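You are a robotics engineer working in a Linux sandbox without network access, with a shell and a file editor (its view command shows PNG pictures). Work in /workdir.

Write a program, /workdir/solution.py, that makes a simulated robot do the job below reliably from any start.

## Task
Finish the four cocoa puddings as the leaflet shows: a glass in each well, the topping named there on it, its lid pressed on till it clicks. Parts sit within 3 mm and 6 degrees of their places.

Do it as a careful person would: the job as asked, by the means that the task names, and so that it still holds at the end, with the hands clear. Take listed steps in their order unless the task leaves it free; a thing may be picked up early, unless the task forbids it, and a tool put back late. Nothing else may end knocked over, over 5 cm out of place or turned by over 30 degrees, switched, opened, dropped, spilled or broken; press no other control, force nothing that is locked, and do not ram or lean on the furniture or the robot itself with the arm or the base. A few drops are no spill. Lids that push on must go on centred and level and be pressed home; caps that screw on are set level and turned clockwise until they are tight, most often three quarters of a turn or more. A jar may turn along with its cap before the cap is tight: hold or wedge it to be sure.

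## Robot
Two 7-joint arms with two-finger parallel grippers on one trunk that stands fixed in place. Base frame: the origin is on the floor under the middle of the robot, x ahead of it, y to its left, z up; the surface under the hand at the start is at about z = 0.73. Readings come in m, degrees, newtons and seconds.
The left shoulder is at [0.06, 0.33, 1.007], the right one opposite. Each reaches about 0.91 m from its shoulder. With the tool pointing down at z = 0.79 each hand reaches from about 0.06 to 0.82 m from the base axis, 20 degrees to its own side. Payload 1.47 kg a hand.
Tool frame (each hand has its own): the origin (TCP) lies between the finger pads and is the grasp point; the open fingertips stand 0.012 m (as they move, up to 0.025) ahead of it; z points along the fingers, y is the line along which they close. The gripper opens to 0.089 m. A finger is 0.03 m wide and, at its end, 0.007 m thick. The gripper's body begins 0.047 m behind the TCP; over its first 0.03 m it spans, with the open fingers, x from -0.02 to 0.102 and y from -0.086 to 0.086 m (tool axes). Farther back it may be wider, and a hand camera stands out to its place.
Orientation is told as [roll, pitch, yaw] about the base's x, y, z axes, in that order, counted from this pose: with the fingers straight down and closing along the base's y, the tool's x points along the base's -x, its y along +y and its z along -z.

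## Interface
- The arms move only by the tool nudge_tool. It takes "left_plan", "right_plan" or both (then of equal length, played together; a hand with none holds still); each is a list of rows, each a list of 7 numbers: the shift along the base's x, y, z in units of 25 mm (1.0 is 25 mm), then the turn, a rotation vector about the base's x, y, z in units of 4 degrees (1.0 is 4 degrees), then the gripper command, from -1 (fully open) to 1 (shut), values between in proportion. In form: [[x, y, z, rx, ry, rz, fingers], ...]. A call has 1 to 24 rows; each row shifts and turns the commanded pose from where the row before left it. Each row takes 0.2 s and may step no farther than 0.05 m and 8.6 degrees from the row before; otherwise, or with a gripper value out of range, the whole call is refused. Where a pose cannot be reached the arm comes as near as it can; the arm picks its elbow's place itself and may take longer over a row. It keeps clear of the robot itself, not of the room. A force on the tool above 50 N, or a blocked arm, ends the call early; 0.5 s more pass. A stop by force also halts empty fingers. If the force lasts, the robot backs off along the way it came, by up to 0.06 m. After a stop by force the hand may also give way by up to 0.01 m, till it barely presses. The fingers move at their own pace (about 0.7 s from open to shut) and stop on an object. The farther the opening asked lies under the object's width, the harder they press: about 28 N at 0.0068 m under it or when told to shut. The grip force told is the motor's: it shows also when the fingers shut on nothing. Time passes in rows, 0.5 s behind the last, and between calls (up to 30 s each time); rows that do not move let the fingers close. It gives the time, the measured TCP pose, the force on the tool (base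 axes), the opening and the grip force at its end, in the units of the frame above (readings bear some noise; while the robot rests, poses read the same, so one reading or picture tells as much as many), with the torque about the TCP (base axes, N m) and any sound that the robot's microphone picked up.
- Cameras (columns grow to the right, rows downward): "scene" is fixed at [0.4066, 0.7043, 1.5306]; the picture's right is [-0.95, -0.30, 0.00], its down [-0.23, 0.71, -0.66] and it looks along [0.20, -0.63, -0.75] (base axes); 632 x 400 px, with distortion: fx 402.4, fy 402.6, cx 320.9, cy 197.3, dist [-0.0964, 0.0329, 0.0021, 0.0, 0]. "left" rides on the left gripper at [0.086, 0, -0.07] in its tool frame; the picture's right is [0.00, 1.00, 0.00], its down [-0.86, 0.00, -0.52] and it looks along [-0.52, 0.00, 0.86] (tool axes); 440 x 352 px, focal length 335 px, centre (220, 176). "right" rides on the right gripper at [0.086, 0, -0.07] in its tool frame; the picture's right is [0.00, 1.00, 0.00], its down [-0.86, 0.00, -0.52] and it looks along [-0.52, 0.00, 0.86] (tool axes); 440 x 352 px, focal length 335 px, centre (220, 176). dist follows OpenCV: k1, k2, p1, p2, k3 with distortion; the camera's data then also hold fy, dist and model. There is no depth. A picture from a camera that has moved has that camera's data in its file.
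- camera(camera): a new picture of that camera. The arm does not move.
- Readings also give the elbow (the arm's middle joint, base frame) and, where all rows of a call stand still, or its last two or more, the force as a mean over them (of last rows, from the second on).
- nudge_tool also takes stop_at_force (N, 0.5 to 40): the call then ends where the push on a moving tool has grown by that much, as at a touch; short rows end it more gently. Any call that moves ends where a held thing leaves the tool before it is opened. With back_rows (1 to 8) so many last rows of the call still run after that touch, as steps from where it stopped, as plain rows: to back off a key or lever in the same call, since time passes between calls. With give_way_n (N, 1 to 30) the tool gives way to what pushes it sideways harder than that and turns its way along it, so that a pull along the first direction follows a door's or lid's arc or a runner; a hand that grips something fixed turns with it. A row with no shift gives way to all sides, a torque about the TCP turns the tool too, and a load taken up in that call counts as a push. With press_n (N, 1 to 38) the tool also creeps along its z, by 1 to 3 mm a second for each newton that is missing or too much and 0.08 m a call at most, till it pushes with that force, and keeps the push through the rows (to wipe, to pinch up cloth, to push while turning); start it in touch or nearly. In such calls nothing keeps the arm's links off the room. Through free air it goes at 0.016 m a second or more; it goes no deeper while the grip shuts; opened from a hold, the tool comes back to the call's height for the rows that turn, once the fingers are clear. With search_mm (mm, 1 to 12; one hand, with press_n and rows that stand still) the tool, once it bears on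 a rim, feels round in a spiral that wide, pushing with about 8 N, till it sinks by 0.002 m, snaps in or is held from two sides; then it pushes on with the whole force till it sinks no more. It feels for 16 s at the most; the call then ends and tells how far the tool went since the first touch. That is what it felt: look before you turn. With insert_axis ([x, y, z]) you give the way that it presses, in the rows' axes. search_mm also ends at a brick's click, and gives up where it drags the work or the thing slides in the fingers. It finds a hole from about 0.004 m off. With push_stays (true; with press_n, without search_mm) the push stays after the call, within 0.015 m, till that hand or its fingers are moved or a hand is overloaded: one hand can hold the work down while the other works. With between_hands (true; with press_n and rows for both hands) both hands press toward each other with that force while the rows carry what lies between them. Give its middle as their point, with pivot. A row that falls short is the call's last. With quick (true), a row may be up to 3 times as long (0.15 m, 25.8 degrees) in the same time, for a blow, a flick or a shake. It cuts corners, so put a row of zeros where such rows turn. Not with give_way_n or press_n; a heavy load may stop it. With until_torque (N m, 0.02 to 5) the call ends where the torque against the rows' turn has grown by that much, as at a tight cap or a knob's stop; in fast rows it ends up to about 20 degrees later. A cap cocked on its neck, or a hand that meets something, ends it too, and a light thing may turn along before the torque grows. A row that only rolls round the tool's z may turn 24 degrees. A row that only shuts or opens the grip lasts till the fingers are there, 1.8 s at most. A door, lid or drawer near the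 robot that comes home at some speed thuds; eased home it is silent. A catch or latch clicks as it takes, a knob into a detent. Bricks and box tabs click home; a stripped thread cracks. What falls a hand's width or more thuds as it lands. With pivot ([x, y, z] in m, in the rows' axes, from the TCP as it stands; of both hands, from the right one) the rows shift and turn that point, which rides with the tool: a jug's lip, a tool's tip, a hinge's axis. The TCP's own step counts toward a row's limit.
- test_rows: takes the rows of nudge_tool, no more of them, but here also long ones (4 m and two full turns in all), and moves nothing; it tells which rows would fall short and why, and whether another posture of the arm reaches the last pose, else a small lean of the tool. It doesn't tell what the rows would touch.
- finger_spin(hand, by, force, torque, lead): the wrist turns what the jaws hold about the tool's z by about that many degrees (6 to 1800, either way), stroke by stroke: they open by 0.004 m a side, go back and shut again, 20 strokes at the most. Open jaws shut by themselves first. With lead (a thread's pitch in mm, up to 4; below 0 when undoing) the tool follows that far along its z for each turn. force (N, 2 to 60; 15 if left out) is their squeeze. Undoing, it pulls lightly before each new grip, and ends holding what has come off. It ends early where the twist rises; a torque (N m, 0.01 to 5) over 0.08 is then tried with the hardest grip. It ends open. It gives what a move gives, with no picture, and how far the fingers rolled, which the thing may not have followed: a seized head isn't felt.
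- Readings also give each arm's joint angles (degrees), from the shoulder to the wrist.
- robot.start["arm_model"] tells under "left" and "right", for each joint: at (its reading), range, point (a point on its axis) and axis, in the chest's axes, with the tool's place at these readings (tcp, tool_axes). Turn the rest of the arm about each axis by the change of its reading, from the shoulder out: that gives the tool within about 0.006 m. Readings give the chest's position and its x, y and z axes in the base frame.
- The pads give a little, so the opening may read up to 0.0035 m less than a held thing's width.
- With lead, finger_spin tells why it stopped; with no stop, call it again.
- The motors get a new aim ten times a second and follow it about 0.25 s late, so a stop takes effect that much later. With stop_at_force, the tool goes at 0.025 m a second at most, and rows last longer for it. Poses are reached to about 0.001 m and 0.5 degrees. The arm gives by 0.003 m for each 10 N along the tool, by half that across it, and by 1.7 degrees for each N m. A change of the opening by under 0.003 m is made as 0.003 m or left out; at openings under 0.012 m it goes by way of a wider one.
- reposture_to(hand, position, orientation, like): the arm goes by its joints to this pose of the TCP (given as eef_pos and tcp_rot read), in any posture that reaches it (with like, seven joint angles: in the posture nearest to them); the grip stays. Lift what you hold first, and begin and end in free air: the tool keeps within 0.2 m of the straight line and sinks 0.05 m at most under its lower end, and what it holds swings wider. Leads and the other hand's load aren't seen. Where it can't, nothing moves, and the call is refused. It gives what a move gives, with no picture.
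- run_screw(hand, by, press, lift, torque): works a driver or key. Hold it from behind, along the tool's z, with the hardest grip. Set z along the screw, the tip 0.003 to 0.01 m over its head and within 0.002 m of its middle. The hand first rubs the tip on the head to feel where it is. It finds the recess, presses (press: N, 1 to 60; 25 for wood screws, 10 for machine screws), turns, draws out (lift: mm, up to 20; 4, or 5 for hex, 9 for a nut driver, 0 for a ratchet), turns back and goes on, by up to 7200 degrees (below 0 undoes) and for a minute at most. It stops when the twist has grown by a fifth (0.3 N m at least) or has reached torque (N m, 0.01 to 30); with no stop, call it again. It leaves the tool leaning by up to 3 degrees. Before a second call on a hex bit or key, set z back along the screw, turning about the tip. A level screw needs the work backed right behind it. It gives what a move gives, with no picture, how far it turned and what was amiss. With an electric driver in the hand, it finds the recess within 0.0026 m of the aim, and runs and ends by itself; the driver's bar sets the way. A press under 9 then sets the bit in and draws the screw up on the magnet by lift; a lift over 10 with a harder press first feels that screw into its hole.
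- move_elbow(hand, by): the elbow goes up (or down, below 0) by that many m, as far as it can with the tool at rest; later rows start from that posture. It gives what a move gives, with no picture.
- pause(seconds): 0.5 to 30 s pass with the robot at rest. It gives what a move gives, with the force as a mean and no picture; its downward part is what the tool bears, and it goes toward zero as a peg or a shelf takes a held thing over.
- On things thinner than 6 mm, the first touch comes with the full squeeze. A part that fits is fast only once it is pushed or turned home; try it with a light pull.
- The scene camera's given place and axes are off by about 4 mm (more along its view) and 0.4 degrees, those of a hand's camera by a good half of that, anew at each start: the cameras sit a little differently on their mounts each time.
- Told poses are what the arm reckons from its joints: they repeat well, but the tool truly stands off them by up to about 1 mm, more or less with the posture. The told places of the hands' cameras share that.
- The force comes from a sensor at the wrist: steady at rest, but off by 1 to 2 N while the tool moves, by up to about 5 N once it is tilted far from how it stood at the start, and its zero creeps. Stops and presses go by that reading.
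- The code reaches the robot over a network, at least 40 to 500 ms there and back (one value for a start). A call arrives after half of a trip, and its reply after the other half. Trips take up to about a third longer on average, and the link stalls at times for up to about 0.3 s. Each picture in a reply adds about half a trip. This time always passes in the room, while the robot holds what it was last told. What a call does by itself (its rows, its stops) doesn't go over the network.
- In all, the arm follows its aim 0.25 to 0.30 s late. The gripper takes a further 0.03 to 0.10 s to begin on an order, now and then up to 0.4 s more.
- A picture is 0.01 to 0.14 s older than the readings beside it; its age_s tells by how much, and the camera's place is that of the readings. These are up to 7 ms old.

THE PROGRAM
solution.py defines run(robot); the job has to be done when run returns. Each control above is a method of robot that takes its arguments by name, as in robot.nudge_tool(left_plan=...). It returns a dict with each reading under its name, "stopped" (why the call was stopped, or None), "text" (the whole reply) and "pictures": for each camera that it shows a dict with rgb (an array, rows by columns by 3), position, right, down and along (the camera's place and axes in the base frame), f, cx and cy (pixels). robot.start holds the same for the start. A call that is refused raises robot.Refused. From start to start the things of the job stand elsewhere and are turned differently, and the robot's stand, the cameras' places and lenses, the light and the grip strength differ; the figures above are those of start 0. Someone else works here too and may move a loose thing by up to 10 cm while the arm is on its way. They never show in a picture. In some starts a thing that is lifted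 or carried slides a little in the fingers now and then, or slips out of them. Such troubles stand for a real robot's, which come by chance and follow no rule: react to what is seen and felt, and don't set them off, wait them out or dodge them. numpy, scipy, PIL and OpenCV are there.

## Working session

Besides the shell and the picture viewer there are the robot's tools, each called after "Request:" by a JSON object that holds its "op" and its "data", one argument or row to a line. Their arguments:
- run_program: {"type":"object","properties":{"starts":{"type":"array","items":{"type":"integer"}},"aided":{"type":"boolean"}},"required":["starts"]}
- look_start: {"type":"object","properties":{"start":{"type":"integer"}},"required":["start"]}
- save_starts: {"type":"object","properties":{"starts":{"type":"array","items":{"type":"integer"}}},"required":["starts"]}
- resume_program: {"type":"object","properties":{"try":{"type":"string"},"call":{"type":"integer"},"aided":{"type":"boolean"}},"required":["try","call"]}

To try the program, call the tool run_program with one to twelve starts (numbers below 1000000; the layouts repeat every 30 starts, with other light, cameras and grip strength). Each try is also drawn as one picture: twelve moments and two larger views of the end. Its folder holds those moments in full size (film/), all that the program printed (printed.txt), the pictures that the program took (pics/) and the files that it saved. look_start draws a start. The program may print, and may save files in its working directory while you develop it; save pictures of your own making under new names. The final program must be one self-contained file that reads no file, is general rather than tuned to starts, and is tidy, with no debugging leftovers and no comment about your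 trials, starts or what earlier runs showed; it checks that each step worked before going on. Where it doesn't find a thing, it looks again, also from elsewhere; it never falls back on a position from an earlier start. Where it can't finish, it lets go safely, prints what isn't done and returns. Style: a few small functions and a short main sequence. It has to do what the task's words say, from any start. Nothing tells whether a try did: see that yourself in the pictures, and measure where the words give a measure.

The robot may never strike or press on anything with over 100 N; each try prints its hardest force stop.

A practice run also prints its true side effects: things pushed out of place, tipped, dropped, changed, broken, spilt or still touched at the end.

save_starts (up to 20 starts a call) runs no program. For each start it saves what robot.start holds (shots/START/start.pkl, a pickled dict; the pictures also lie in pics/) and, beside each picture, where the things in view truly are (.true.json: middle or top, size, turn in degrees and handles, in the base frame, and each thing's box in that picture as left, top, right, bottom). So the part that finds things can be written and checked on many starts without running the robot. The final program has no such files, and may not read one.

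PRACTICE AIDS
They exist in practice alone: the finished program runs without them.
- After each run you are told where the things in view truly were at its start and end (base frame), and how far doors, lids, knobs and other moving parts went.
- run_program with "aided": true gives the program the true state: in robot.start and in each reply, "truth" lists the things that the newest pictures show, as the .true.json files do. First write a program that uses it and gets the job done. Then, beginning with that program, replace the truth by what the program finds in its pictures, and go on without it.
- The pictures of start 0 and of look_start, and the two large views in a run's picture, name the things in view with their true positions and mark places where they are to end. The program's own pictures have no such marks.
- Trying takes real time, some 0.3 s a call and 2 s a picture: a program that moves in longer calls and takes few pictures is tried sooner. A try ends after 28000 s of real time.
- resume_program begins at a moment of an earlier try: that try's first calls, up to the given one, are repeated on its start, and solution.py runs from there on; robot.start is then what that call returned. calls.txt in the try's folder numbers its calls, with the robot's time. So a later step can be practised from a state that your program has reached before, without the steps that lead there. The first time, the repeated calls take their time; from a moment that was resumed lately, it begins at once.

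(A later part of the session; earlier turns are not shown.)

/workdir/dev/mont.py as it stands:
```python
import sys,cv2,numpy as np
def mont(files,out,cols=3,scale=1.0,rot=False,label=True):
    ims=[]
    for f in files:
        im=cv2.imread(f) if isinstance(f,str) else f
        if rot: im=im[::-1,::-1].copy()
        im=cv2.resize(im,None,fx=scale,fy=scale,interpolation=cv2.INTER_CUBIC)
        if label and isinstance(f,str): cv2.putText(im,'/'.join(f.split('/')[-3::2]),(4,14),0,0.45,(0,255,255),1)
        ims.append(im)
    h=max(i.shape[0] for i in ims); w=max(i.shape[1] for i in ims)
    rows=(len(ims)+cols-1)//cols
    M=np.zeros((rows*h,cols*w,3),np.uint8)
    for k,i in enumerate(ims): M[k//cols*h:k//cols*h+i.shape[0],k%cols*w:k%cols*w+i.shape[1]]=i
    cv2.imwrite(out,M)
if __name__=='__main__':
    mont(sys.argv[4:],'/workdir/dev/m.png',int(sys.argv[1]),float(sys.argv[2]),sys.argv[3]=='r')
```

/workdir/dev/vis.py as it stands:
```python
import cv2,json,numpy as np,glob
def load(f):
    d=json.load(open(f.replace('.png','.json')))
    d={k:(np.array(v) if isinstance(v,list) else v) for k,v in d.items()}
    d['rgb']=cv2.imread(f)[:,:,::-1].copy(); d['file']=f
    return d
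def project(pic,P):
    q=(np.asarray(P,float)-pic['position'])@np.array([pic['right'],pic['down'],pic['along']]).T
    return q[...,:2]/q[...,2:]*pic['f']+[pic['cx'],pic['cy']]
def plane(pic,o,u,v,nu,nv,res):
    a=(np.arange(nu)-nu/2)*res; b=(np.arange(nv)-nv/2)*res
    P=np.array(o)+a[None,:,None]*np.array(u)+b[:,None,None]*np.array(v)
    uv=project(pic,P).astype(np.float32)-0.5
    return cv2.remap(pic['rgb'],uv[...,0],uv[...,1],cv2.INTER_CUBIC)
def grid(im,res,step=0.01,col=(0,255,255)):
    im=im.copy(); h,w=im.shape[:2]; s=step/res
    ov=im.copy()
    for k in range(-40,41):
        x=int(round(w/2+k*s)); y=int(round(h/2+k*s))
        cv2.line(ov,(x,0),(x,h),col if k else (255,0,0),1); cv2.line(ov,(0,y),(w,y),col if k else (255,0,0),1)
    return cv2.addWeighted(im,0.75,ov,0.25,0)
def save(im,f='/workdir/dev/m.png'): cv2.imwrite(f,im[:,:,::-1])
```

```bash
cd /workdir; cut -c1-230 runs/006_start0/printed.txt | head -64; python3 dev/mont.py 4 1 n $(ls runs/006_start0/pics/*left.png | sed -n 3,20p)
```

```text
home left t 3.3 [0.5004, 0.3302, 1.0006] [0.1, 30.8, -180.0] F [-0.5, 0.5, -0.2] w 0.0888 gf 0.0 q [-37.3, -31.7, 36.4, 146.8, 35.8, 32.3, -26.1]  
home right t 6.4 [0.4996, -0.3307, 1.0] [-0.1, 31.0, 180.0] F [0.2, 0.3, 0.0] w 0.0888 gf 0.1 q [-37.0, -31.8, 36.2, 147.1, 35.9, 32.0, -26.3]  
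go left t 9.4 [0.5, 0.2005, 1.0007] [-0.1, 0.3, 90.1] F [-0.4, 0.2, 0.3] w 0.0888 gf 0.1 q [-22.6, -4.3, 37.7, 115.2, 3.1, 68.1, -76.0]  
go left t 12.5 [0.5005, 0.0857, 0.8369] [-178.5, 80.2, -88.6] F [-0.6, -5.0, 1.1] w 0.0888 gf 0.0 q [-32.2, 52.9, 32.8, 118.0, 75.4, 77.8, -161.3]  
go right t 15.8 [0.5934, -0.0034, 0.8931] [0.1, -0.1, -90.0] F [0.0, 0.3, 0.4] w 0.0456 gf 0.0 q [-1.4, 43.8, 48.1, 80.4, -33.4, 70.4, -40.1]  
fine2 right t 19.4 [0.5924, -0.0043, 0.8133] [0.1, 0.1, -90.1] F [0.2, -0.1, 0.3] w 0.0456 gf 0.1 q [-1.6, 49.7, 46.0, 85.2, -38.5, 61.5, -37.1]  
go right t 21.6 [0.5936, -0.0044, 0.7724] [0.1, 0.1, -90.2] F [0.1, -0.2, 0.0] w 0.0456 gf 0.0 q [-0.3, 53.2, 43.3, 85.5, -40.5, 57.6, -36.1]  
open 0.027999999999999997 right t 22.7 [0.5934, -0.0042, 0.7724] [0.1, 0.1, -90.1] F [0.1, -0.2, 0.1] w 0.0276 gf 0.0 q [-0.3, 53.2, 43.3, 85.5, -40.5, 57.6, -36.1]  
open 0.024999999999999998 right t 24.0 [0.5934, -0.0042, 0.7724] [0.1, 0.1, -90.1] F [0.0, -0.2, 0.0] w 0.0252 gf 0.4 q [-0.3, 53.2, 43.3, 85.5, -40.5, 57.6, -36.1]  
open 0.022 right t 25.1 [0.5934, -0.0042, 0.7724] [0.1, 0.1, -90.1] F [0.1, -0.1, 0.0] w 0.024 gf 6.5 q [-0.3, 53.2, 43.3, 85.5, -40.5, 57.6, -36.1]  
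open 0.019 right t 26.1 [0.5934, -0.0042, 0.7724] [0.1, 0.1, -90.1] F [0.1, -0.2, 0.1] w 0.0232 gf 13.7 q [-0.3, 53.2, 43.3, 85.5, -40.5, 57.6, -36.1]  
go right t 27.5 [0.5924, -0.0047, 0.893] [0.0, 0.1, -90.1] F [0.2, -0.2, -0.2] w 0.0228 gf 13.4 q [-1.7, 43.4, 48.0, 81.1, -32.9, 69.9, -40.2]  
go right t 30.5 [0.5004, -0.0199, 0.9] [0.1, -0.1, -179.9] F [0.1, -0.1, -0.1] w 0.0228 gf 13.2 q [0.7, 21.0, 38.6, 106.4, -15.3, 58.0, 45.6]  
go right t 33.6 [0.5004, -0.0202, 0.8999] [-0.3, -0.3, 89.9] F [0.1, 0.0, -0.2] w 0.0228 gf 12.9 q [11.7, 18.1, 25.8, 107.3, -9.3, 56.3, 131.7]  
go right t 37.6 [0.5473, -0.0112, 0.8961] [0.3, -0.2, -1.6] F [0.0, -0.2, 0.1] w 0.0228 gf 12.8 q [84.1, 88.0, -108.1, 89.9, 88.2, 108.0, 175.2]  
fine2 right t 41.6 [0.5473, -0.0108, 0.8961] [0.3, -0.2, -1.6] F [0.2, 0.0, -0.1] w 0.0228 gf 12.9 q [84.1, 88.0, -108.1, 89.9, 88.2, 107.9, 175.3]  
go right t 42.4 [0.5473, -0.0108, 0.8961] [0.3, -0.2, -1.6] F [0.2, -0.1, -0.1] w 0.0228 gf 13.5 q [84.1, 88.0, -108.1, 89.9, 88.2, 107.9, 175.3]  
open 0.046 right t 43.5 [0.5473, -0.0108, 0.8961] [0.3, -0.2, -1.6] F [0.1, -0.1, 0.0] w 0.046 gf 0.0 q [84.1, 88.0, -108.1, 89.9, 88.2, 107.9, 175.3]  {'heard': 'thud'}
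go right t 44.3 [0.5473, -0.0108, 0.8961] [0.3, -0.2, -1.6] F [0.1, 0.0, 0.0] w 0.046 gf 0.1 q [84.1, 88.0, -108.1, 89.9, 88.2, 107.9, 175.3]  
go right t 45.2 [0.5473, -0.0108, 0.8961] [0.3, -0.2, -1.6] F [0.1, -0.1, 0.0] w 0.046 gf 0.0 q [84.1, 88.0, -108.1, 89.9, 88.2, 107.9, 175.3]  
go right t 46.0 [0.5472, -0.0108, 0.8961] [0.3, -0.2, -1.6] F [0.1, -0.1, -0.1] w 0.046 gf 0.0 q [84.1, 88.0, -108.1, 89.9, 88.2, 107.9, 175.3]  
fine2 right t 49.1 [0.5473, -0.0108, 0.8961] [0.3, -0.2, -1.6] F [0.2, 0.1, 0.0] w 0.046 gf 0.1 q [84.1, 88.0, -108.1, 89.9, 88.2, 107.9, 175.3]  
go right t 49.9 [0.5472, -0.0108, 0.8961] [0.3, -0.2, -1.6] F [0.2, 0.0, -0.1] w 0.046 gf 0.0 q [84.1, 88.0, -108.1, 89.9, 88.2, 107.9, 175.3]  
open 0.027000000000000003 right t 51.1 [0.5473, -0.0108, 0.8961] [0.3, -0.2, -1.6] F [0.1, 0.1, -0.1] w 0.0272 gf 0.1 q [84.1, 88.0, -108.1, 89.9, 88.2, 107.9, 175.3]  
open 0.024 right t 51.9 [0.5473, -0.0108, 0.8961] [0.3, -0.2, -1.6] F [0.1, 0.1, -0.1] w 0.024 gf 0.1 q [84.1, 88.0, -108.1, 89.9, 88.2, 107.9, 175.3]  
open 0.021 right t 52.7 [0.5473, -0.0108, 0.8961] [0.3, -0.2, -1.6] F [0.1, 0.1, -0.1] w 0.0212 gf 0.1 q [84.1, 88.0, -108.1, 89.9, 88.2, 107.9, 175.3]  
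open 0.018000000000000002 right t 54.0 [0.5473, -0.0108, 0.8961] [0.3, -0.2, -1.6] F [0.1, 0.1, -0.1] w 0.018 gf 0.2 q [84.1, 88.0, -108.1, 89.9, 88.2, 107.9, 175.3]  
go right t 54.8 [0.5473, -0.0108, 0.8961] [0.3, -0.2, -1.6] F [0.2, 0.2, -0.2] w 0.018 gf 0.0 q [84.1, 88.0, -108.1, 89.9, 88.2, 107.9, 175.3]  
go right t 55.7 [0.5473, -0.0108, 0.8961] [0.3, -0.2, -1.6] F [0.1, 0.2, 0.0] w 0.018 gf 0.0 q [84.1, 88.0, -108.1, 89.9, 88.2, 107.9, 175.3]  
go right t 58.8 [0.4999, -0.0208, 0.8999] [-0.3, 0.2, 90.0] F [0.0, 0.3, -0.2] w 0.018 gf 0.0 q [93.1, 89.1, -109.4, 101.0, 85.0, 108.6, 81.1]  
go right t 61.9 [0.5855, -0.2588, 0.8794] [0.3, -0.1, -179.8] F [0.2, 0.3, 0.2] w 0.018 gf 0.0 q [69.2, 84.4, -103.2, 104.1, 81.0, 101.2, -36.7]  
fine2 right t 65.6 [0.5844, -0.2589, 0.7701] [-0.4, 0.1, -180.0] F [0.0, 0.1, -0.1] w 0.018 gf 0.1 q [71.2, 91.1, -92.1, 108.4, 90.7, 92.6, -37.2]  
go right t 66.8 [0.585, -0.2601, 0.7662] [-0.3, 0.1, 180.0] F [0.0, 0.0, 0.2] w 0.0184 gf 0.2 q [71.1, 91.9, -92.1, 108.4, 91.5, 92.7, -37.2] stopped in row 1 (right hand): the force on the tool changed by as much as was asked; th
open 0.045 right t 67.8 [0.5847, -0.2591, 0.7661] [-0.3, 0.1, 180.0] F [0.0, 0.2, -0.3] w 0.0452 gf 0.1 q [71.2, 91.9, -92.1, 108.4, 91.5, 92.7, -37.1]  
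go right t 68.8 [0.5855, -0.2597, 0.8098] [0.2, 0.2, 180.0] F [-0.1, 0.2, -0.3] w 0.0452 gf 0.1 q [71.0, 88.2, -95.9, 107.6, 86.5, 94.8, -36.9]  
go right t 70.0 [0.5844, -0.2586, 0.8797] [0.2, 0.0, 179.9] F [0.1, 0.0, -0.4] w 0.0452 gf 0.0 q [69.7, 83.5, -102.6, 104.5, 80.3, 100.3, -36.3]  
go right t 72.2 [0.7118, -0.1713, 0.8928] [-0.3, -0.5, -119.9] F [0.3, -0.1, -0.1] w 0.0452 gf 0.0 q [46.3, 77.7, -93.4, 57.2, 81.0, 99.9, -72.1]  
fine0 right t 73.6 [0.7119, -0.1709, 0.8128] [0.2, 0.3, -120.1] F [0.1, 0.4, 0.1] w 0.0452 gf 0.0 q [50.2, 85.4, -92.0, 64.9, 86.9, 93.4, -74.8]  
go right t 75.8 [0.7122, -0.171, 0.7725] [-0.2, -0.1, -120.1] F [0.3, 0.1, -0.2] w 0.0452 gf 0.0 q [50.0, 87.9, -88.9, 64.8, 87.6, 90.1, -74.7]  
open 0.027999999999999997 right t 76.8 [0.7122, -0.171, 0.7724] [-0.2, -0.1, -120.1] F [0.3, 0.1, -0.2] w 0.0284 gf 0.0 q [50.0, 87.9, -88.9, 64.8, 87.6, 90.1, -74.7]  
open 0.024999999999999998 right t 77.6 [0.7122, -0.171, 0.7724] [-0.2, -0.1, -120.1] F [0.4, 0.1, 0.0] w 0.0256 gf 0.8 q [50.0, 87.9, -88.9, 64.8, 87.6, 90.1, -74.7]  
open 0.022 right t 78.6 [0.7122, -0.171, 0.7725] [-0.2, -0.1, -120.1] F [0.2, 0.1, 0.1] w 0.0248 gf 10.0 q [50.0, 87.9, -88.9, 64.8, 87.6, 90.1, -74.7]  
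open 0.019 right t 79.4 [0.7122, -0.171, 0.7725] [-0.2, -0.1, -120.1] F [0.2, 0.2, 0.0] w 0.0248 gf 15.3 q [50.0, 87.9, -88.9, 64.8, 87.6, 90.1, -74.7]  
go right t 80.8 [0.7114, -0.171, 0.8935] [0.1, 0.1, -120.1] F [0.2, 0.0, -0.3] w 0.0248 gf 15.4 q [47.3, 78.6, -95.2, 58.9, 82.9, 100.1, -72.6]  
go right t 83.0 [0.5003, -0.0212, 0.8996] [0.3, -0.2, 179.9] F [0.0, 0.0, 0.0] w 0.0248 gf 15.3 q [94.2, 84.1, -105.6, 100.6, 80.7, 104.2, -8.2]  
go right t 86.1 [0.5002, -0.0192, 0.8994] [-0.2, 0.1, 90.1] F [0.1, -0.1, -0.3] w 0.0248 gf 15.5 q [93.6, 87.3, -108.0, 100.7, 83.7, 106.9, 81.4]  
go right t 90.7 [0.7114, -0.1714, 0.8934] [-0.1, 0.0, -120.0] F [0.3, -0.1, -0.1] w 0.0248 gf 15.2 q [46.9, 79.0, -95.9, 58.4, 83.6, 100.8, -72.7]  
fine2 right t 94.5 [0.7118, -0.1706, 0.7823] [-0.1, 0.0, -120.1] F [0.1, 0.2, -0.2] w 0.0248 gf 15.5 q [50.2, 87.5, -90.1, 65.0, 87.8, 91.2, -74.7]  
go right t 95.8 [0.7118, -0.1709, 0.7727] [0.6, 0.0, -120.1] F [0.4, 0.3, 0.4] w 0.0248 gf 15.1 q [50.9, 88.3, -89.4, 66.0, 88.0, 89.6, -75.0] stopped in row 1 (right hand): the force on the tool changed by as much as was asked; t
open 0.046 right t 96.8 [0.7118, -0.1709, 0.7726] [0.6, 0.0, -120.1] F [0.3, 0.1, 0.0] w 0.0456 gf 0.1 q [50.9, 88.3, -89.4, 66.0, 88.0, 89.6, -75.0]  
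go right t 97.8 [0.712, -0.171, 0.8228] [-0.1, 0.0, -120.1] F [0.5, 0.4, -0.2] w 0.0456 gf 0.2 q [49.5, 83.2, -90.4, 63.6, 84.1, 93.4, -74.2]  
go right t 98.9 [0.7119, -0.171, 0.892] [-0.1, 0.0, -120.1] F [0.3, 0.4, -0.8] w 0.0456 gf 0.0 q [46.9, 78.2, -94.3, 58.3, 82.1, 99.9, -72.4]  
go right t 100.6 [0.5885, -0.0746, 0.8942] [0.2, 0.2, -89.8] F [0.4, 0.4, 0.0] w 0.0748 gf 0.0 q [78.1, 78.9, -99.2, 88.8, 79.2, 99.1, -102.6]  
fine2 right t 104.1 [0.5888, -0.0741, 0.8138] [-0.2, 0.1, -89.9] F [0.1, 0.1, -0.2] w 0.0748 gf 0.1 q [79.4, 84.3, -92.7, 92.4, 84.2, 92.7, -103.4]  
go right t 106.3 [0.5893, -0.0741, 0.7737] [0.3, -0.2, -90.0] F [0.3, -0.1, 0.0] w 0.0748 gf 0.0 q [80.0, 87.6, -89.8, 93.5, 87.5, 89.2, -103.5]  
open 0.057 right t 107.4 [0.5891, -0.0737, 0.7736] [0.3, -0.2, -90.0] F [0.2, 0.0, 0.0] w 0.0568 gf 0.0 q [80.0, 87.6, -89.7, 93.5, 87.5, 89.2, -103.5]  
open 0.054 right t 108.7 [0.5891, -0.0737, 0.7736] [0.3, -0.2, -90.0] F [0.3, 0.0, 0.0] w 0.0536 gf 0.0 q [80.0, 87.6, -89.7, 93.5, 87.5, 89.2, -103.5]  
open 0.051000000000000004 right t 110.0 [0.5891, -0.0737, 0.7738] [0.3, -0.2, -90.0] F [0.3, 0.0, 0.5] w 0.0516 gf 2.4 q [80.0, 87.6, -89.7, 93.5, 87.5, 89.2, -103.5]  
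open 0.048 right t 111.6 [0.5892, -0.0737, 0.7741] [0.3, -0.2, -90.0] F [0.2, 0.0, 2.3] w 0.0504 gf 7.0 q [79.9, 87.5, -89.7, 93.4, 87.4, 89.3, -103.5]  
go right t 113.0 [0.5889, -0.0739, 0.893] [-0.3, 0.1, -90.0] F [0.0, 0.1, -0.3] w 0.0504 gf 6.4 q [77.7, 78.9, -98.9, 88.2, 79.0, 99.4, -102.2]  
go right t 116.1 [0.5001, -0.0207, 0.9001] [0.2, -0.1, -179.9] F [0.2, -0.1, -0.4] w 0.0504 gf 6.6 q [94.3, 84.2, -105.7, 100.7, 80.9, 104.3, -8.5]  
go right t 119.2 [0.5001, -0.0192, 0.9001] [-0.1, -0.1, 89.8] F [0.3, -0.1, -0.3] w 0.0504 gf 7.1 q [93.5, 87.1, -108.0, 100.7, 83.7, 107.0, 81.7]  
go right t 122.5 [0.5481, -0.0486, 0.896] [0.0, -0.2, -7.0] F [0.1, 0.0, 0.0] w 0.0504 gf 6.6 q [83.4, 90.3, -110.1, 94.8, 88.6, 109.9, 175.4]  
fine2 right t 125.6 [0.548, -0.0486, 0.8961] [0.0, -0.2, -6.9] F [0.1, 0.0, 0.0] w 0.0504 gf 7.0 q [83.4, 90.2, -110.0, 94.8, 88.5, 109.8, 175.3]  
```

View /workdir/dev/m.png

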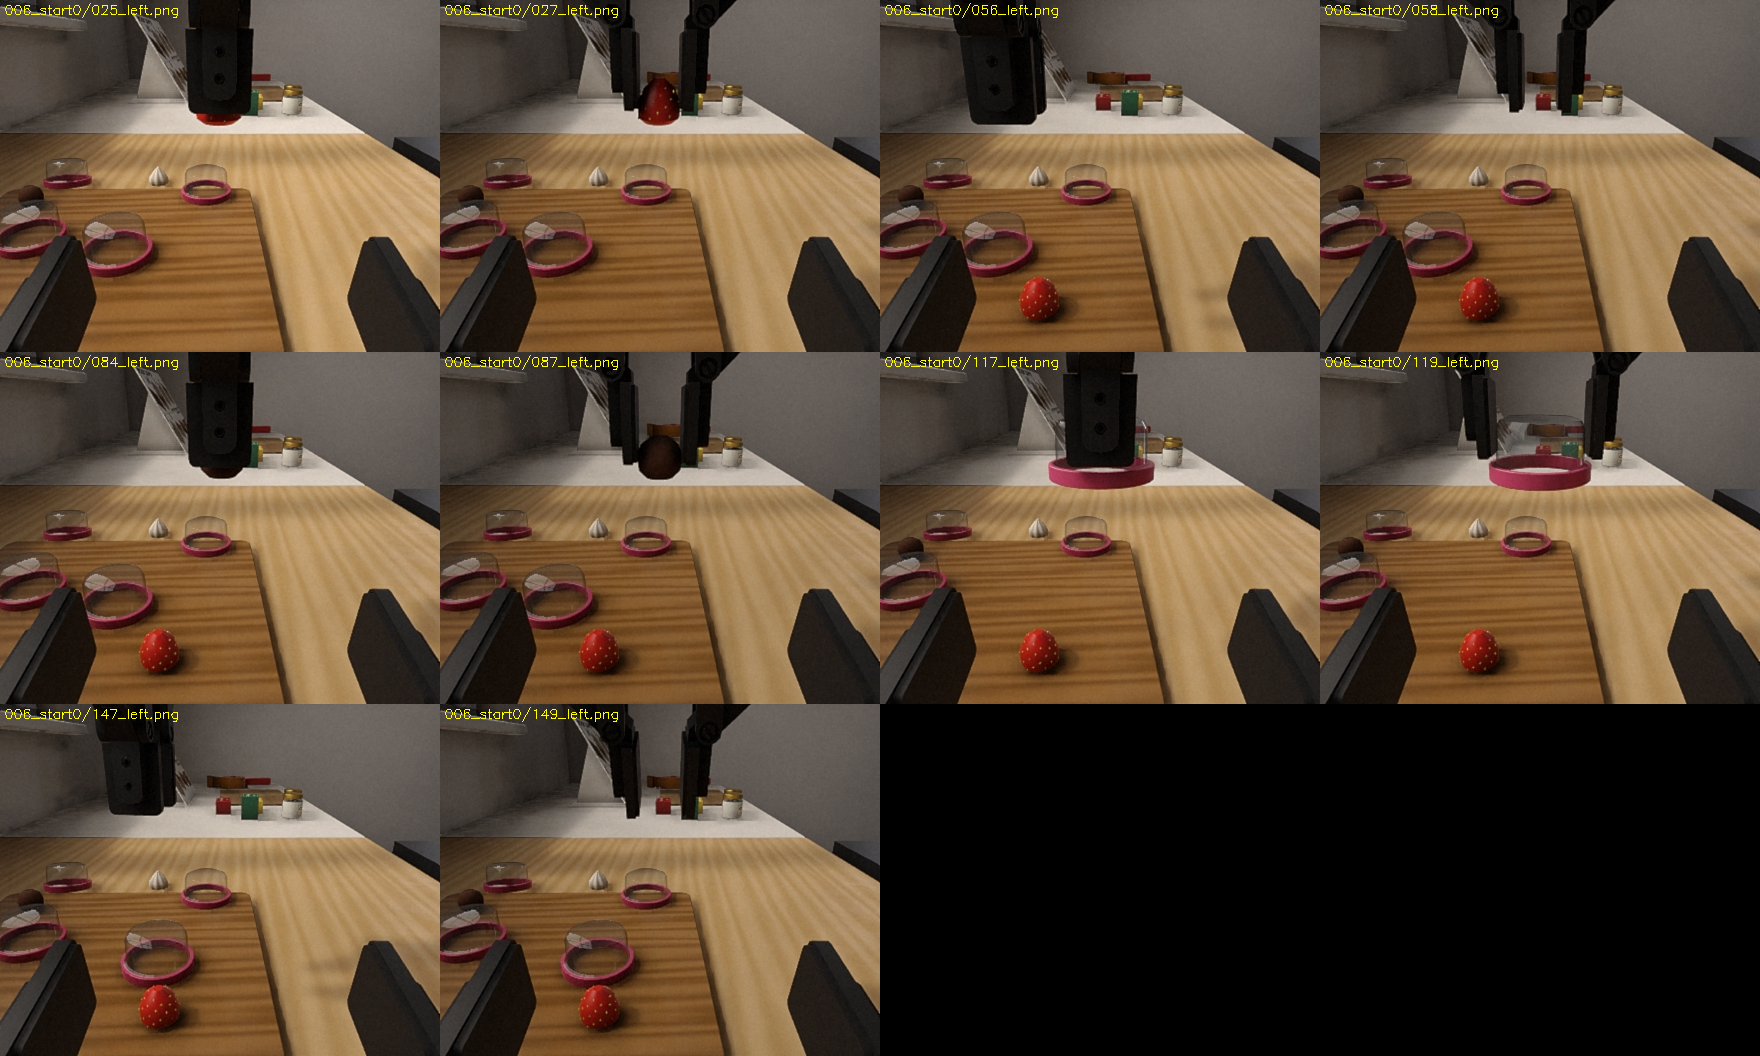

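```bash
cd /workdir; python3 -c "
import sys; sys.path.insert(0,'dev')
from vis import *
g=lambda im:(255*(im/255.)**0.6).astype(np.uint8)
o=[]
for f,c,n in [('027',[0.5004,-0.0202,0.8999-0.021],440),('087',[0.5002,-0.0192,0.8994-0.0215],440),('119',[0.5001,-0.0192,0.9001-0.017],800)]:
    p=load(f'runs/006_start0/pics/{f}_left.png'); print(p['position'])
    o.append(grid(g(plane(p,c,[-1,0,0],[0,0,-1],n,500,0.0001)),0.0001,0.005))
save(np.hstack(o))
"
```

```text
[0.4988 0.1701 0.9095]
[0.4988 0.1701 0.9095]
[0.4988 0.1701 0.9095]
```

View /workdir/dev/m.png

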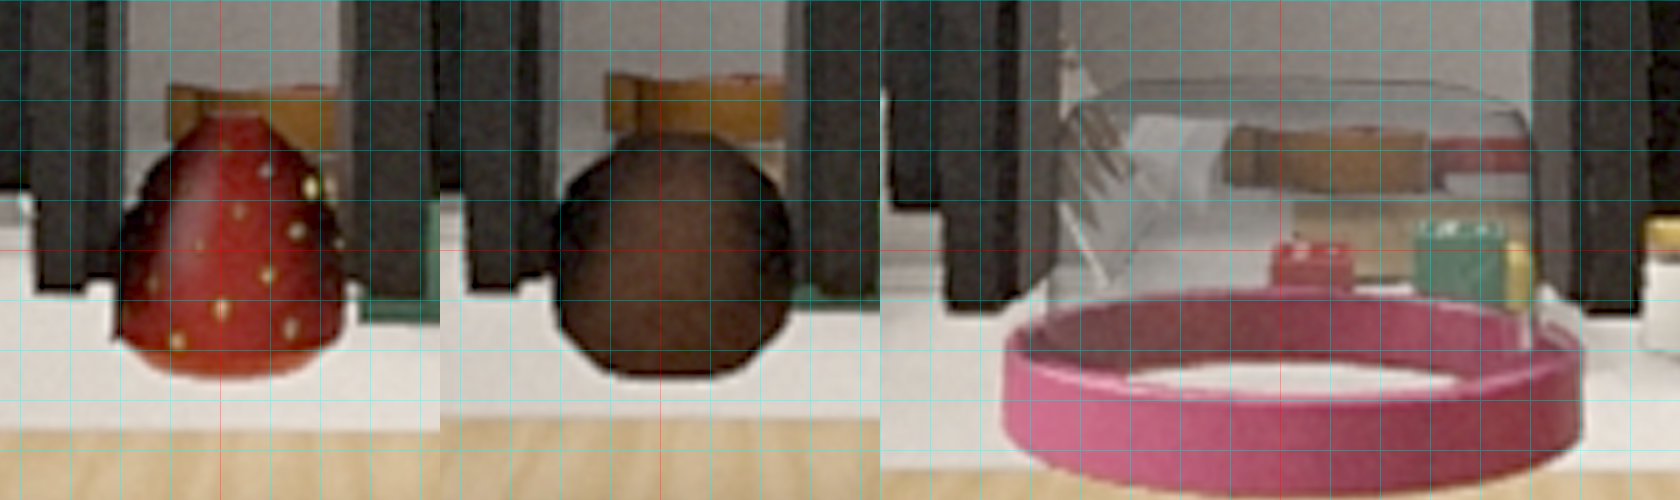

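```bash
cd /workdir; cat > dev/lib1.py <<'E'
import numpy as np, cv2, pickle, json
from scipy.spatial.transform import Rotation as Rot
DOWN = np.diag([-1.0, 1.0, -1.0])
UP = np.array([0, 0, 1.0])
SH = {'left': np.array([0.06, 0.33, 1.007]), 'right': np.array([0.06, -0.33, 1.007])}
def att(yaw, tilt=0.0, roll=0.0):
    return Rot.from_euler('ZYX', [yaw, -tilt, roll], degrees=True).as_matrix() @ np.diag([1.0, -1.0, -1.0])
def angles(R):
    y, t, r = Rot.from_matrix(R @ np.diag([1.0, -1.0, -1.0])).as_euler('ZYX', degrees=True)
    return np.array([y, -t, r])
def rpy(R): return Rot.from_matrix(R @ DOWN).as_euler('xyz', degrees=True)
def grip(w): return float(np.clip(1 - 2*w/0.0888, -1, 1))
def tip(w):
    s = 0.644 - (0.0888 - w)/0.11
    return 0.012 + 0.055*(np.sqrt(1 - s*s) - 0.765)
def az(h, p): return float(np.degrees(np.arctan2(p[1]-SH[h][1], p[0]-SH[h][0])))
class Arm:
    def __init__(s, robot, h):
        s.robot, s.h, s.r, s.g = robot, h, robot.start, -1.0
    @property
    def p(s): return np.array(s.r[s.h+'_eef_pos'])
    @property
    def R(s): return Rot.from_euler('xyz', s.r[s.h+'_tcp_rot'], degrees=True).as_matrix() @ DOWN
    @property
    def w(s): return s.r[s.h+'_width']
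    def say(s, tag=''):
        r, h = s.r, s.h
        extra = {k: v for k, v in r.items() if not k.startswith(('left', 'right', 'chest', 'stopped')) and k not in ('text', 'pictures', 'time', 'truth', 'arm_model')}
        print(tag, h[0], r.get('time'), r[h+'_eef_pos'], angles(s.R).round(1), 'F', r[h+'_contact_force'], 'w', r[h+'_width'], r[h+'_grip_force'], 'q', np.round(r[h+'_joint angles']).astype(int), (r['stopped'] or '')[:90], extra or '')
    def rows(s, rows, **kw):
        s.r = s.robot.nudge_tool(**{s.h+'_plan': [list(map(float, r)) for r in rows]}, **kw)
    def go(s, p, a=None, step=0.035, hold=0, tag='go', **kw):
        a0 = angles(s.R)
        a = a0 if a is None else np.array(list(a) + [0]*(3-len(a)), float)
        d = np.array(p) - s.p
        n = int(max(1, np.ceil(np.linalg.norm(d)/step), np.ceil(np.abs(a-a0).sum()/8)))
        Rs = [att(*(a0 + (a-a0)*i/n)) for i in range(n+1)]
        rows = [[*(d/n/0.025), *(Rot.from_matrix(Rs[i+1] @ Rs[i].T).as_rotvec(degrees=True)/4), s.g] for i in range(n)] + [[0]*6+[s.g]]*hold
        for i in range(0, len(rows), 24):
            s.rows(rows[i:i+24], **kw)
            if s.r['stopped']: break
        if tag: s.say(tag)
    def shift(s, d, n=1, tag='shift', hold=0, **kw):
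        s.rows([[*(np.array(d)/n/0.025), 0, 0, 0, s.g]]*n + [[0]*6+[s.g]]*hold, **kw)
        if tag: s.say(tag)
    def fine(s, p, a=None, **kw):
        s.go(p, a, tag='', **kw)
        for i in range(3):
            if np.linalg.norm(s.p-p) < 0.0004: break
            s.go(p, a, tag='')
        s.say(f'fine{i} {((s.p-p)*1000).round(1)}')
    def open(s, w, n=1):
        s.g = grip(w); s.rows([[0]*6+[s.g]]*n); s.say(f'open {w:.4f}')
    def home(s, p, a):
        s.r = s.robot.reposture_to(hand=s.h, position=list(map(float, p)), orientation=list(map(float, rpy(att(*a)))), like=[0, 0, 0, 110, 0, 60, 0]); s.say('home')
    def pic(s):
        return s.robot.camera(camera=s.h)['pictures'][s.h]
    def cam_at(s, c, a, tag='go'):
        s.go(np.array(c) - att(*a) @ [0.086, 0, -0.07], a, tag=tag); return s.pic()
E
cat > dev/exp4.py <<'E'
def run(robot):
    L, Rr = Arm(robot, 'left'), Arm(robot, 'right')
    L.home([0.5, 0.33, 1.0], (0, 31))
    Rr.home([0.5, -0.33, 1.0], (0, 31))
    L.go([0.6, 0.25, 0.9], (-10, 25))
    for d in ([0,0,0], [0.0005,0,0], [0.0005,0,0], [0.0005,0,0], [0,0.0005,0], [0,0.0005,0], [0,0,-0.0005], [0,0,-0.0005], [-0.0005,0,0], [0,0,0], [0,0,-0.002], [0,0,-0.002], [0,0,0]):
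        L.shift(d, tag=str(d))
    wells = {'s': (0.673, 0.109), 'me': (0.673, 0.021), 'ma': (0.579, 0.109), 't': (0.579, 0.021)}
    for gl, wl, tilt, off in [((0.555, 0.233), 'me', 25, 0), ((0.665, 0.233), 's', 15, 0.0015), ((0.665, 0.321), 't', 0, 0.003)]:
        a = (-10, tilt); R = att(*a)
        o = np.array([0, 0.0, tip(0.052) - 0.008])
        c = np.array([*gl, 0.74 + 0.047])
        L.g = grip(0.07)
        L.go(c - R @ o + [0, 0, 0.08], a); L.pic()
        L.fine(c - R @ o + [0, 0, 0.035], a)
        L.go(c - R @ o, a, stop_at_force=6)
        L.open(0.052); L.open(0.049); L.open(0.045)
        L.shift([0, 0, 0.09], 3); L.pic()
        a = (-25, tilt); R = att(*a)
        t = np.array([*wells[wl], 0.756 + 0.047]) + [off, 0, 0]
        L.go(t - R @ o + [0, 0, 0.075], a); L.pic()
        L.fine(t - R @ o + [0, 0, 0.004], a); L.pic()
        for i in range(12):
            L.shift([0, 0, -0.002], hold=2)
            if L.r['left_contact_force'][2] > 8: break
        L.open(0.062)
        L.shift([0, 0, 0.04], 2); L.pic()
        L.shift([0, 0, 0.06], 2); L.pic()
E
cat dev/lib1.py dev/exp4.py > solution.py
```

```text
(no output)
```

Request:
{"op": "run_program", "data": {
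  "starts": [22]
}}

```text
start 22: the program ran to its end; ended at 106 s after 109 calls; force stops 0; side effects: none; picture: runs/007_start22/film.png
truly, at the start (base frame, m): marble serving block middle [0.615, 0.065, 0.743], turned -90.0 degrees; glass of cocoa pudding middle [0.555, 0.331, 0.771], turned -19.0 degrees; strawberry middle [0.724, -0.087, 0.752], turned 169.0 degrees; glass of cocoa pudding middle [0.555, 0.233, 0.771], turned -90.0 degrees; meringue middle [0.672, -0.087, 0.752], turned 26.0 degrees; glass of cocoa pudding middle [0.665, 0.321, 0.771], turned -90.0 degrees; pistachio macaron middle [0.578, -0.353, 0.739], turned -55.0 degrees; glass of cocoa pudding middle [0.665, 0.233, 0.771], turned -90.0 degrees; chocolate truffle middle [0.653, -0.346, 0.741], turned -117.0 degrees; dome lid middle [0.615, -0.158, 0.757], turned -91.0 degrees; dome lid middle [0.585, -0.246, 0.757], turned -157.0 degrees; dome lid middle [0.715, -0.159, 0.757], turned -91.0 degrees; dome lid middle [0.781, -0.283, 0.753], turned 112.0 degrees; topping board middle [0.614, -0.2, 0.735], turned -91.0 degrees; glass board middle [0.615, 0.277, 0.735], turned -90.0 degrees
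truly, at the end (base frame, m): marble serving block middle [0.615, 0.065, 0.743], turned -90.0 degrees; glass of cocoa pudding middle [0.555, 0.331, 0.771], turned -19.0 degrees; strawberry middle [0.724, -0.087, 0.752], turned 169.0 degrees; glass of cocoa pudding middle [0.55, 0.242, 0.771], turned -87.0 degrees; meringue middle [0.672, -0.087, 0.752], turned 26.0 degrees; glass of cocoa pudding middle [0.579, 0.021, 0.771], turned -106.0 degrees; pistachio macaron middle [0.578, -0.353, 0.739], turned -55.0 degrees; glass of cocoa pudding middle [0.673, 0.11, 0.771], turned -108.0 degrees; chocolate truffle middle [0.653, -0.346, 0.741], turned -117.0 degrees; dome lid middle [0.615, -0.158, 0.757], turned -91.0 degrees; dome lid middle [0.585, -0.246, 0.757], turned -157.0 degrees; dome lid middle [0.715, -0.159, 0.757], turned -91.0 degrees; dome lid middle [0.781, -0.283, 0.753], turned 112.0 degrees; topping board middle [0.614, -0.2, 0.735], turned -91.0 degrees; glass board middle [0.615, 0.277, 0.735], turned -90.0 degrees; pudding leaflet middle [0.887, 0.065, 0.863], turned -90.0 degrees
8  15.2   0.2] F [-0.2, -0.1, 0.3] w 0.0621 0.0 q [-15  44  42  97 -42  39  20]  
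shift l 78.9 [0.67, 0.1103, 0.8469] [-24.8  15.2   0.2] F [-0.1, 0.0, -0.1] w 0.0621 0.0 q [-17  41  44  96 -40  42  19]  
shift l 79.9 [0.6697, 0.111, 0.9065] [-24.8  15.2   0.2] F [0.0, 0.3, -0.2] w 0.0615 0.0 q [-19  36  48  94 -34  48  15]  
go l 82.1 [0.6652, 0.3205, 0.8812] [-10.   -0.2  -0.1] F [-0.5, 0.5, -0.6] w 0.0699 0.0 q [-32  39  44  88 -28  65   8]  
fine1 [-0.3  0.  -0.1] l 84.0 [0.6647, 0.321, 0.8361] [-10.1   0.2  -0.2] F [-0.3, 0.2, -0.1] w 0.0699 0.0 q [-31  42  42  91 -30  59   9]  
go l 86.0 [0.6653, 0.3213, 0.8008] [-10.    0.3   0.3] F [0.1, 0.1, 0.1] w 0.0699 0.1 q [-30  44  39  92 -33  55  10]  
open 0.0520 l 87.0 [0.6653, 0.3215, 0.8007] [-10.    0.3   0.3] F [0.1, 0.3, 0.1] w 0.0519 0.3 q [-30  44  39  92 -33  55  10]  
open 0.0490 l 88.2 [0.6653, 0.3216, 0.8008] [-10.    0.3   0.3] F [0.1, 0.1, 0.0] w 0.0516 18.6 q [-30  44  39  92 -33  55  10]  
open 0.0450 l 89.0 [0.6653, 0.3216, 0.8008] [-10.    0.3   0.3] F [0.1, 0.2, 0.1] w 0.0516 27.1 q [-30  44  39  92 -33  55  10]  
shift l 90.3 [0.6656, 0.3216, 0.8909] [-10.   -0.    0.2] F [0.3, 0.0, -1.9] w 0.0513 27.3 q [-32  38  44  88 -28  66   7]  
go l 92.9 [0.5815, 0.0205, 0.8919] [-24.8   0.1  -0.2] F [0.0, -0.1, -2.0] w 0.0513 27.7 q [ -5  40  49  87 -31  67  24]  
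fine2 [-0.2 -0.2 -0.2] l 96.5 [0.5818, 0.0208, 0.821] [-25.2  -0.5   0.4] F [0.2, 0.1, -2.2] w 0.0513 28.0 q [ -3  45  44  90 -35  60  26]  
shift l 97.7 [0.5823, 0.0207, 0.8199] [-25.3  -0.5   0.4] F [-0.1, 0.0, -2.0] w 0.0513 27.9 q [ -4  46  46  90 -37  61  27]  
shift l 98.9 [0.582, 0.0202, 0.8186] [-25.3  -0.4   0.3] F [-1.6, 0.2, 1.6] w 0.0513 27.8 q [ -4  46  46  90 -37  60  27]  
shift l 100.1 [0.5817, 0.0202, 0.8183] [-25.3  -0.4   0.4] F [-2.2, 0.9, 3.7] w 0.0513 27.4 q [ -4  46  46  90 -37  60  27]  
shift l 101.2 [0.5815, 0.0201, 0.8182] [-25.2  -0.4   0.5] F [-3.7, 2.2, 7.0] w 0.0513 27.4 q [ -4  46  46  90 -37  60  27]  
shift l 102.4 [0.5816, 0.0203, 0.8182] [-25.2  -0.4   0.5] F [-5.3, 3.6, 10.6] w 0.0513 27.8 q [ -4  46  46  90 -37  60  27]  
open 0.0620 l 103.9 [0.5819, 0.0206, 0.8183] [-25.3  -0.5   0.4] F [0.3, 0.1, -0.2] w 0.0621 0.0 q [ -4  46  45  90 -36  60  27]  
shift l 104.9 [0.5817, 0.0206, 0.8511] [-25.2  -0.4   0.3] F [-0.2, 0.3, -0.2] w 0.0621 0.1 q [ -4  43  47  89 -34  64  26]  
shift l 105.9 [0.5819, 0.0206, 0.9111] [-25.3  -0.3   0.3] F [0.5, 0.4, -0.3] w 0.0621 0.0 q [ -4  39  49  85 -30  70  23]
```

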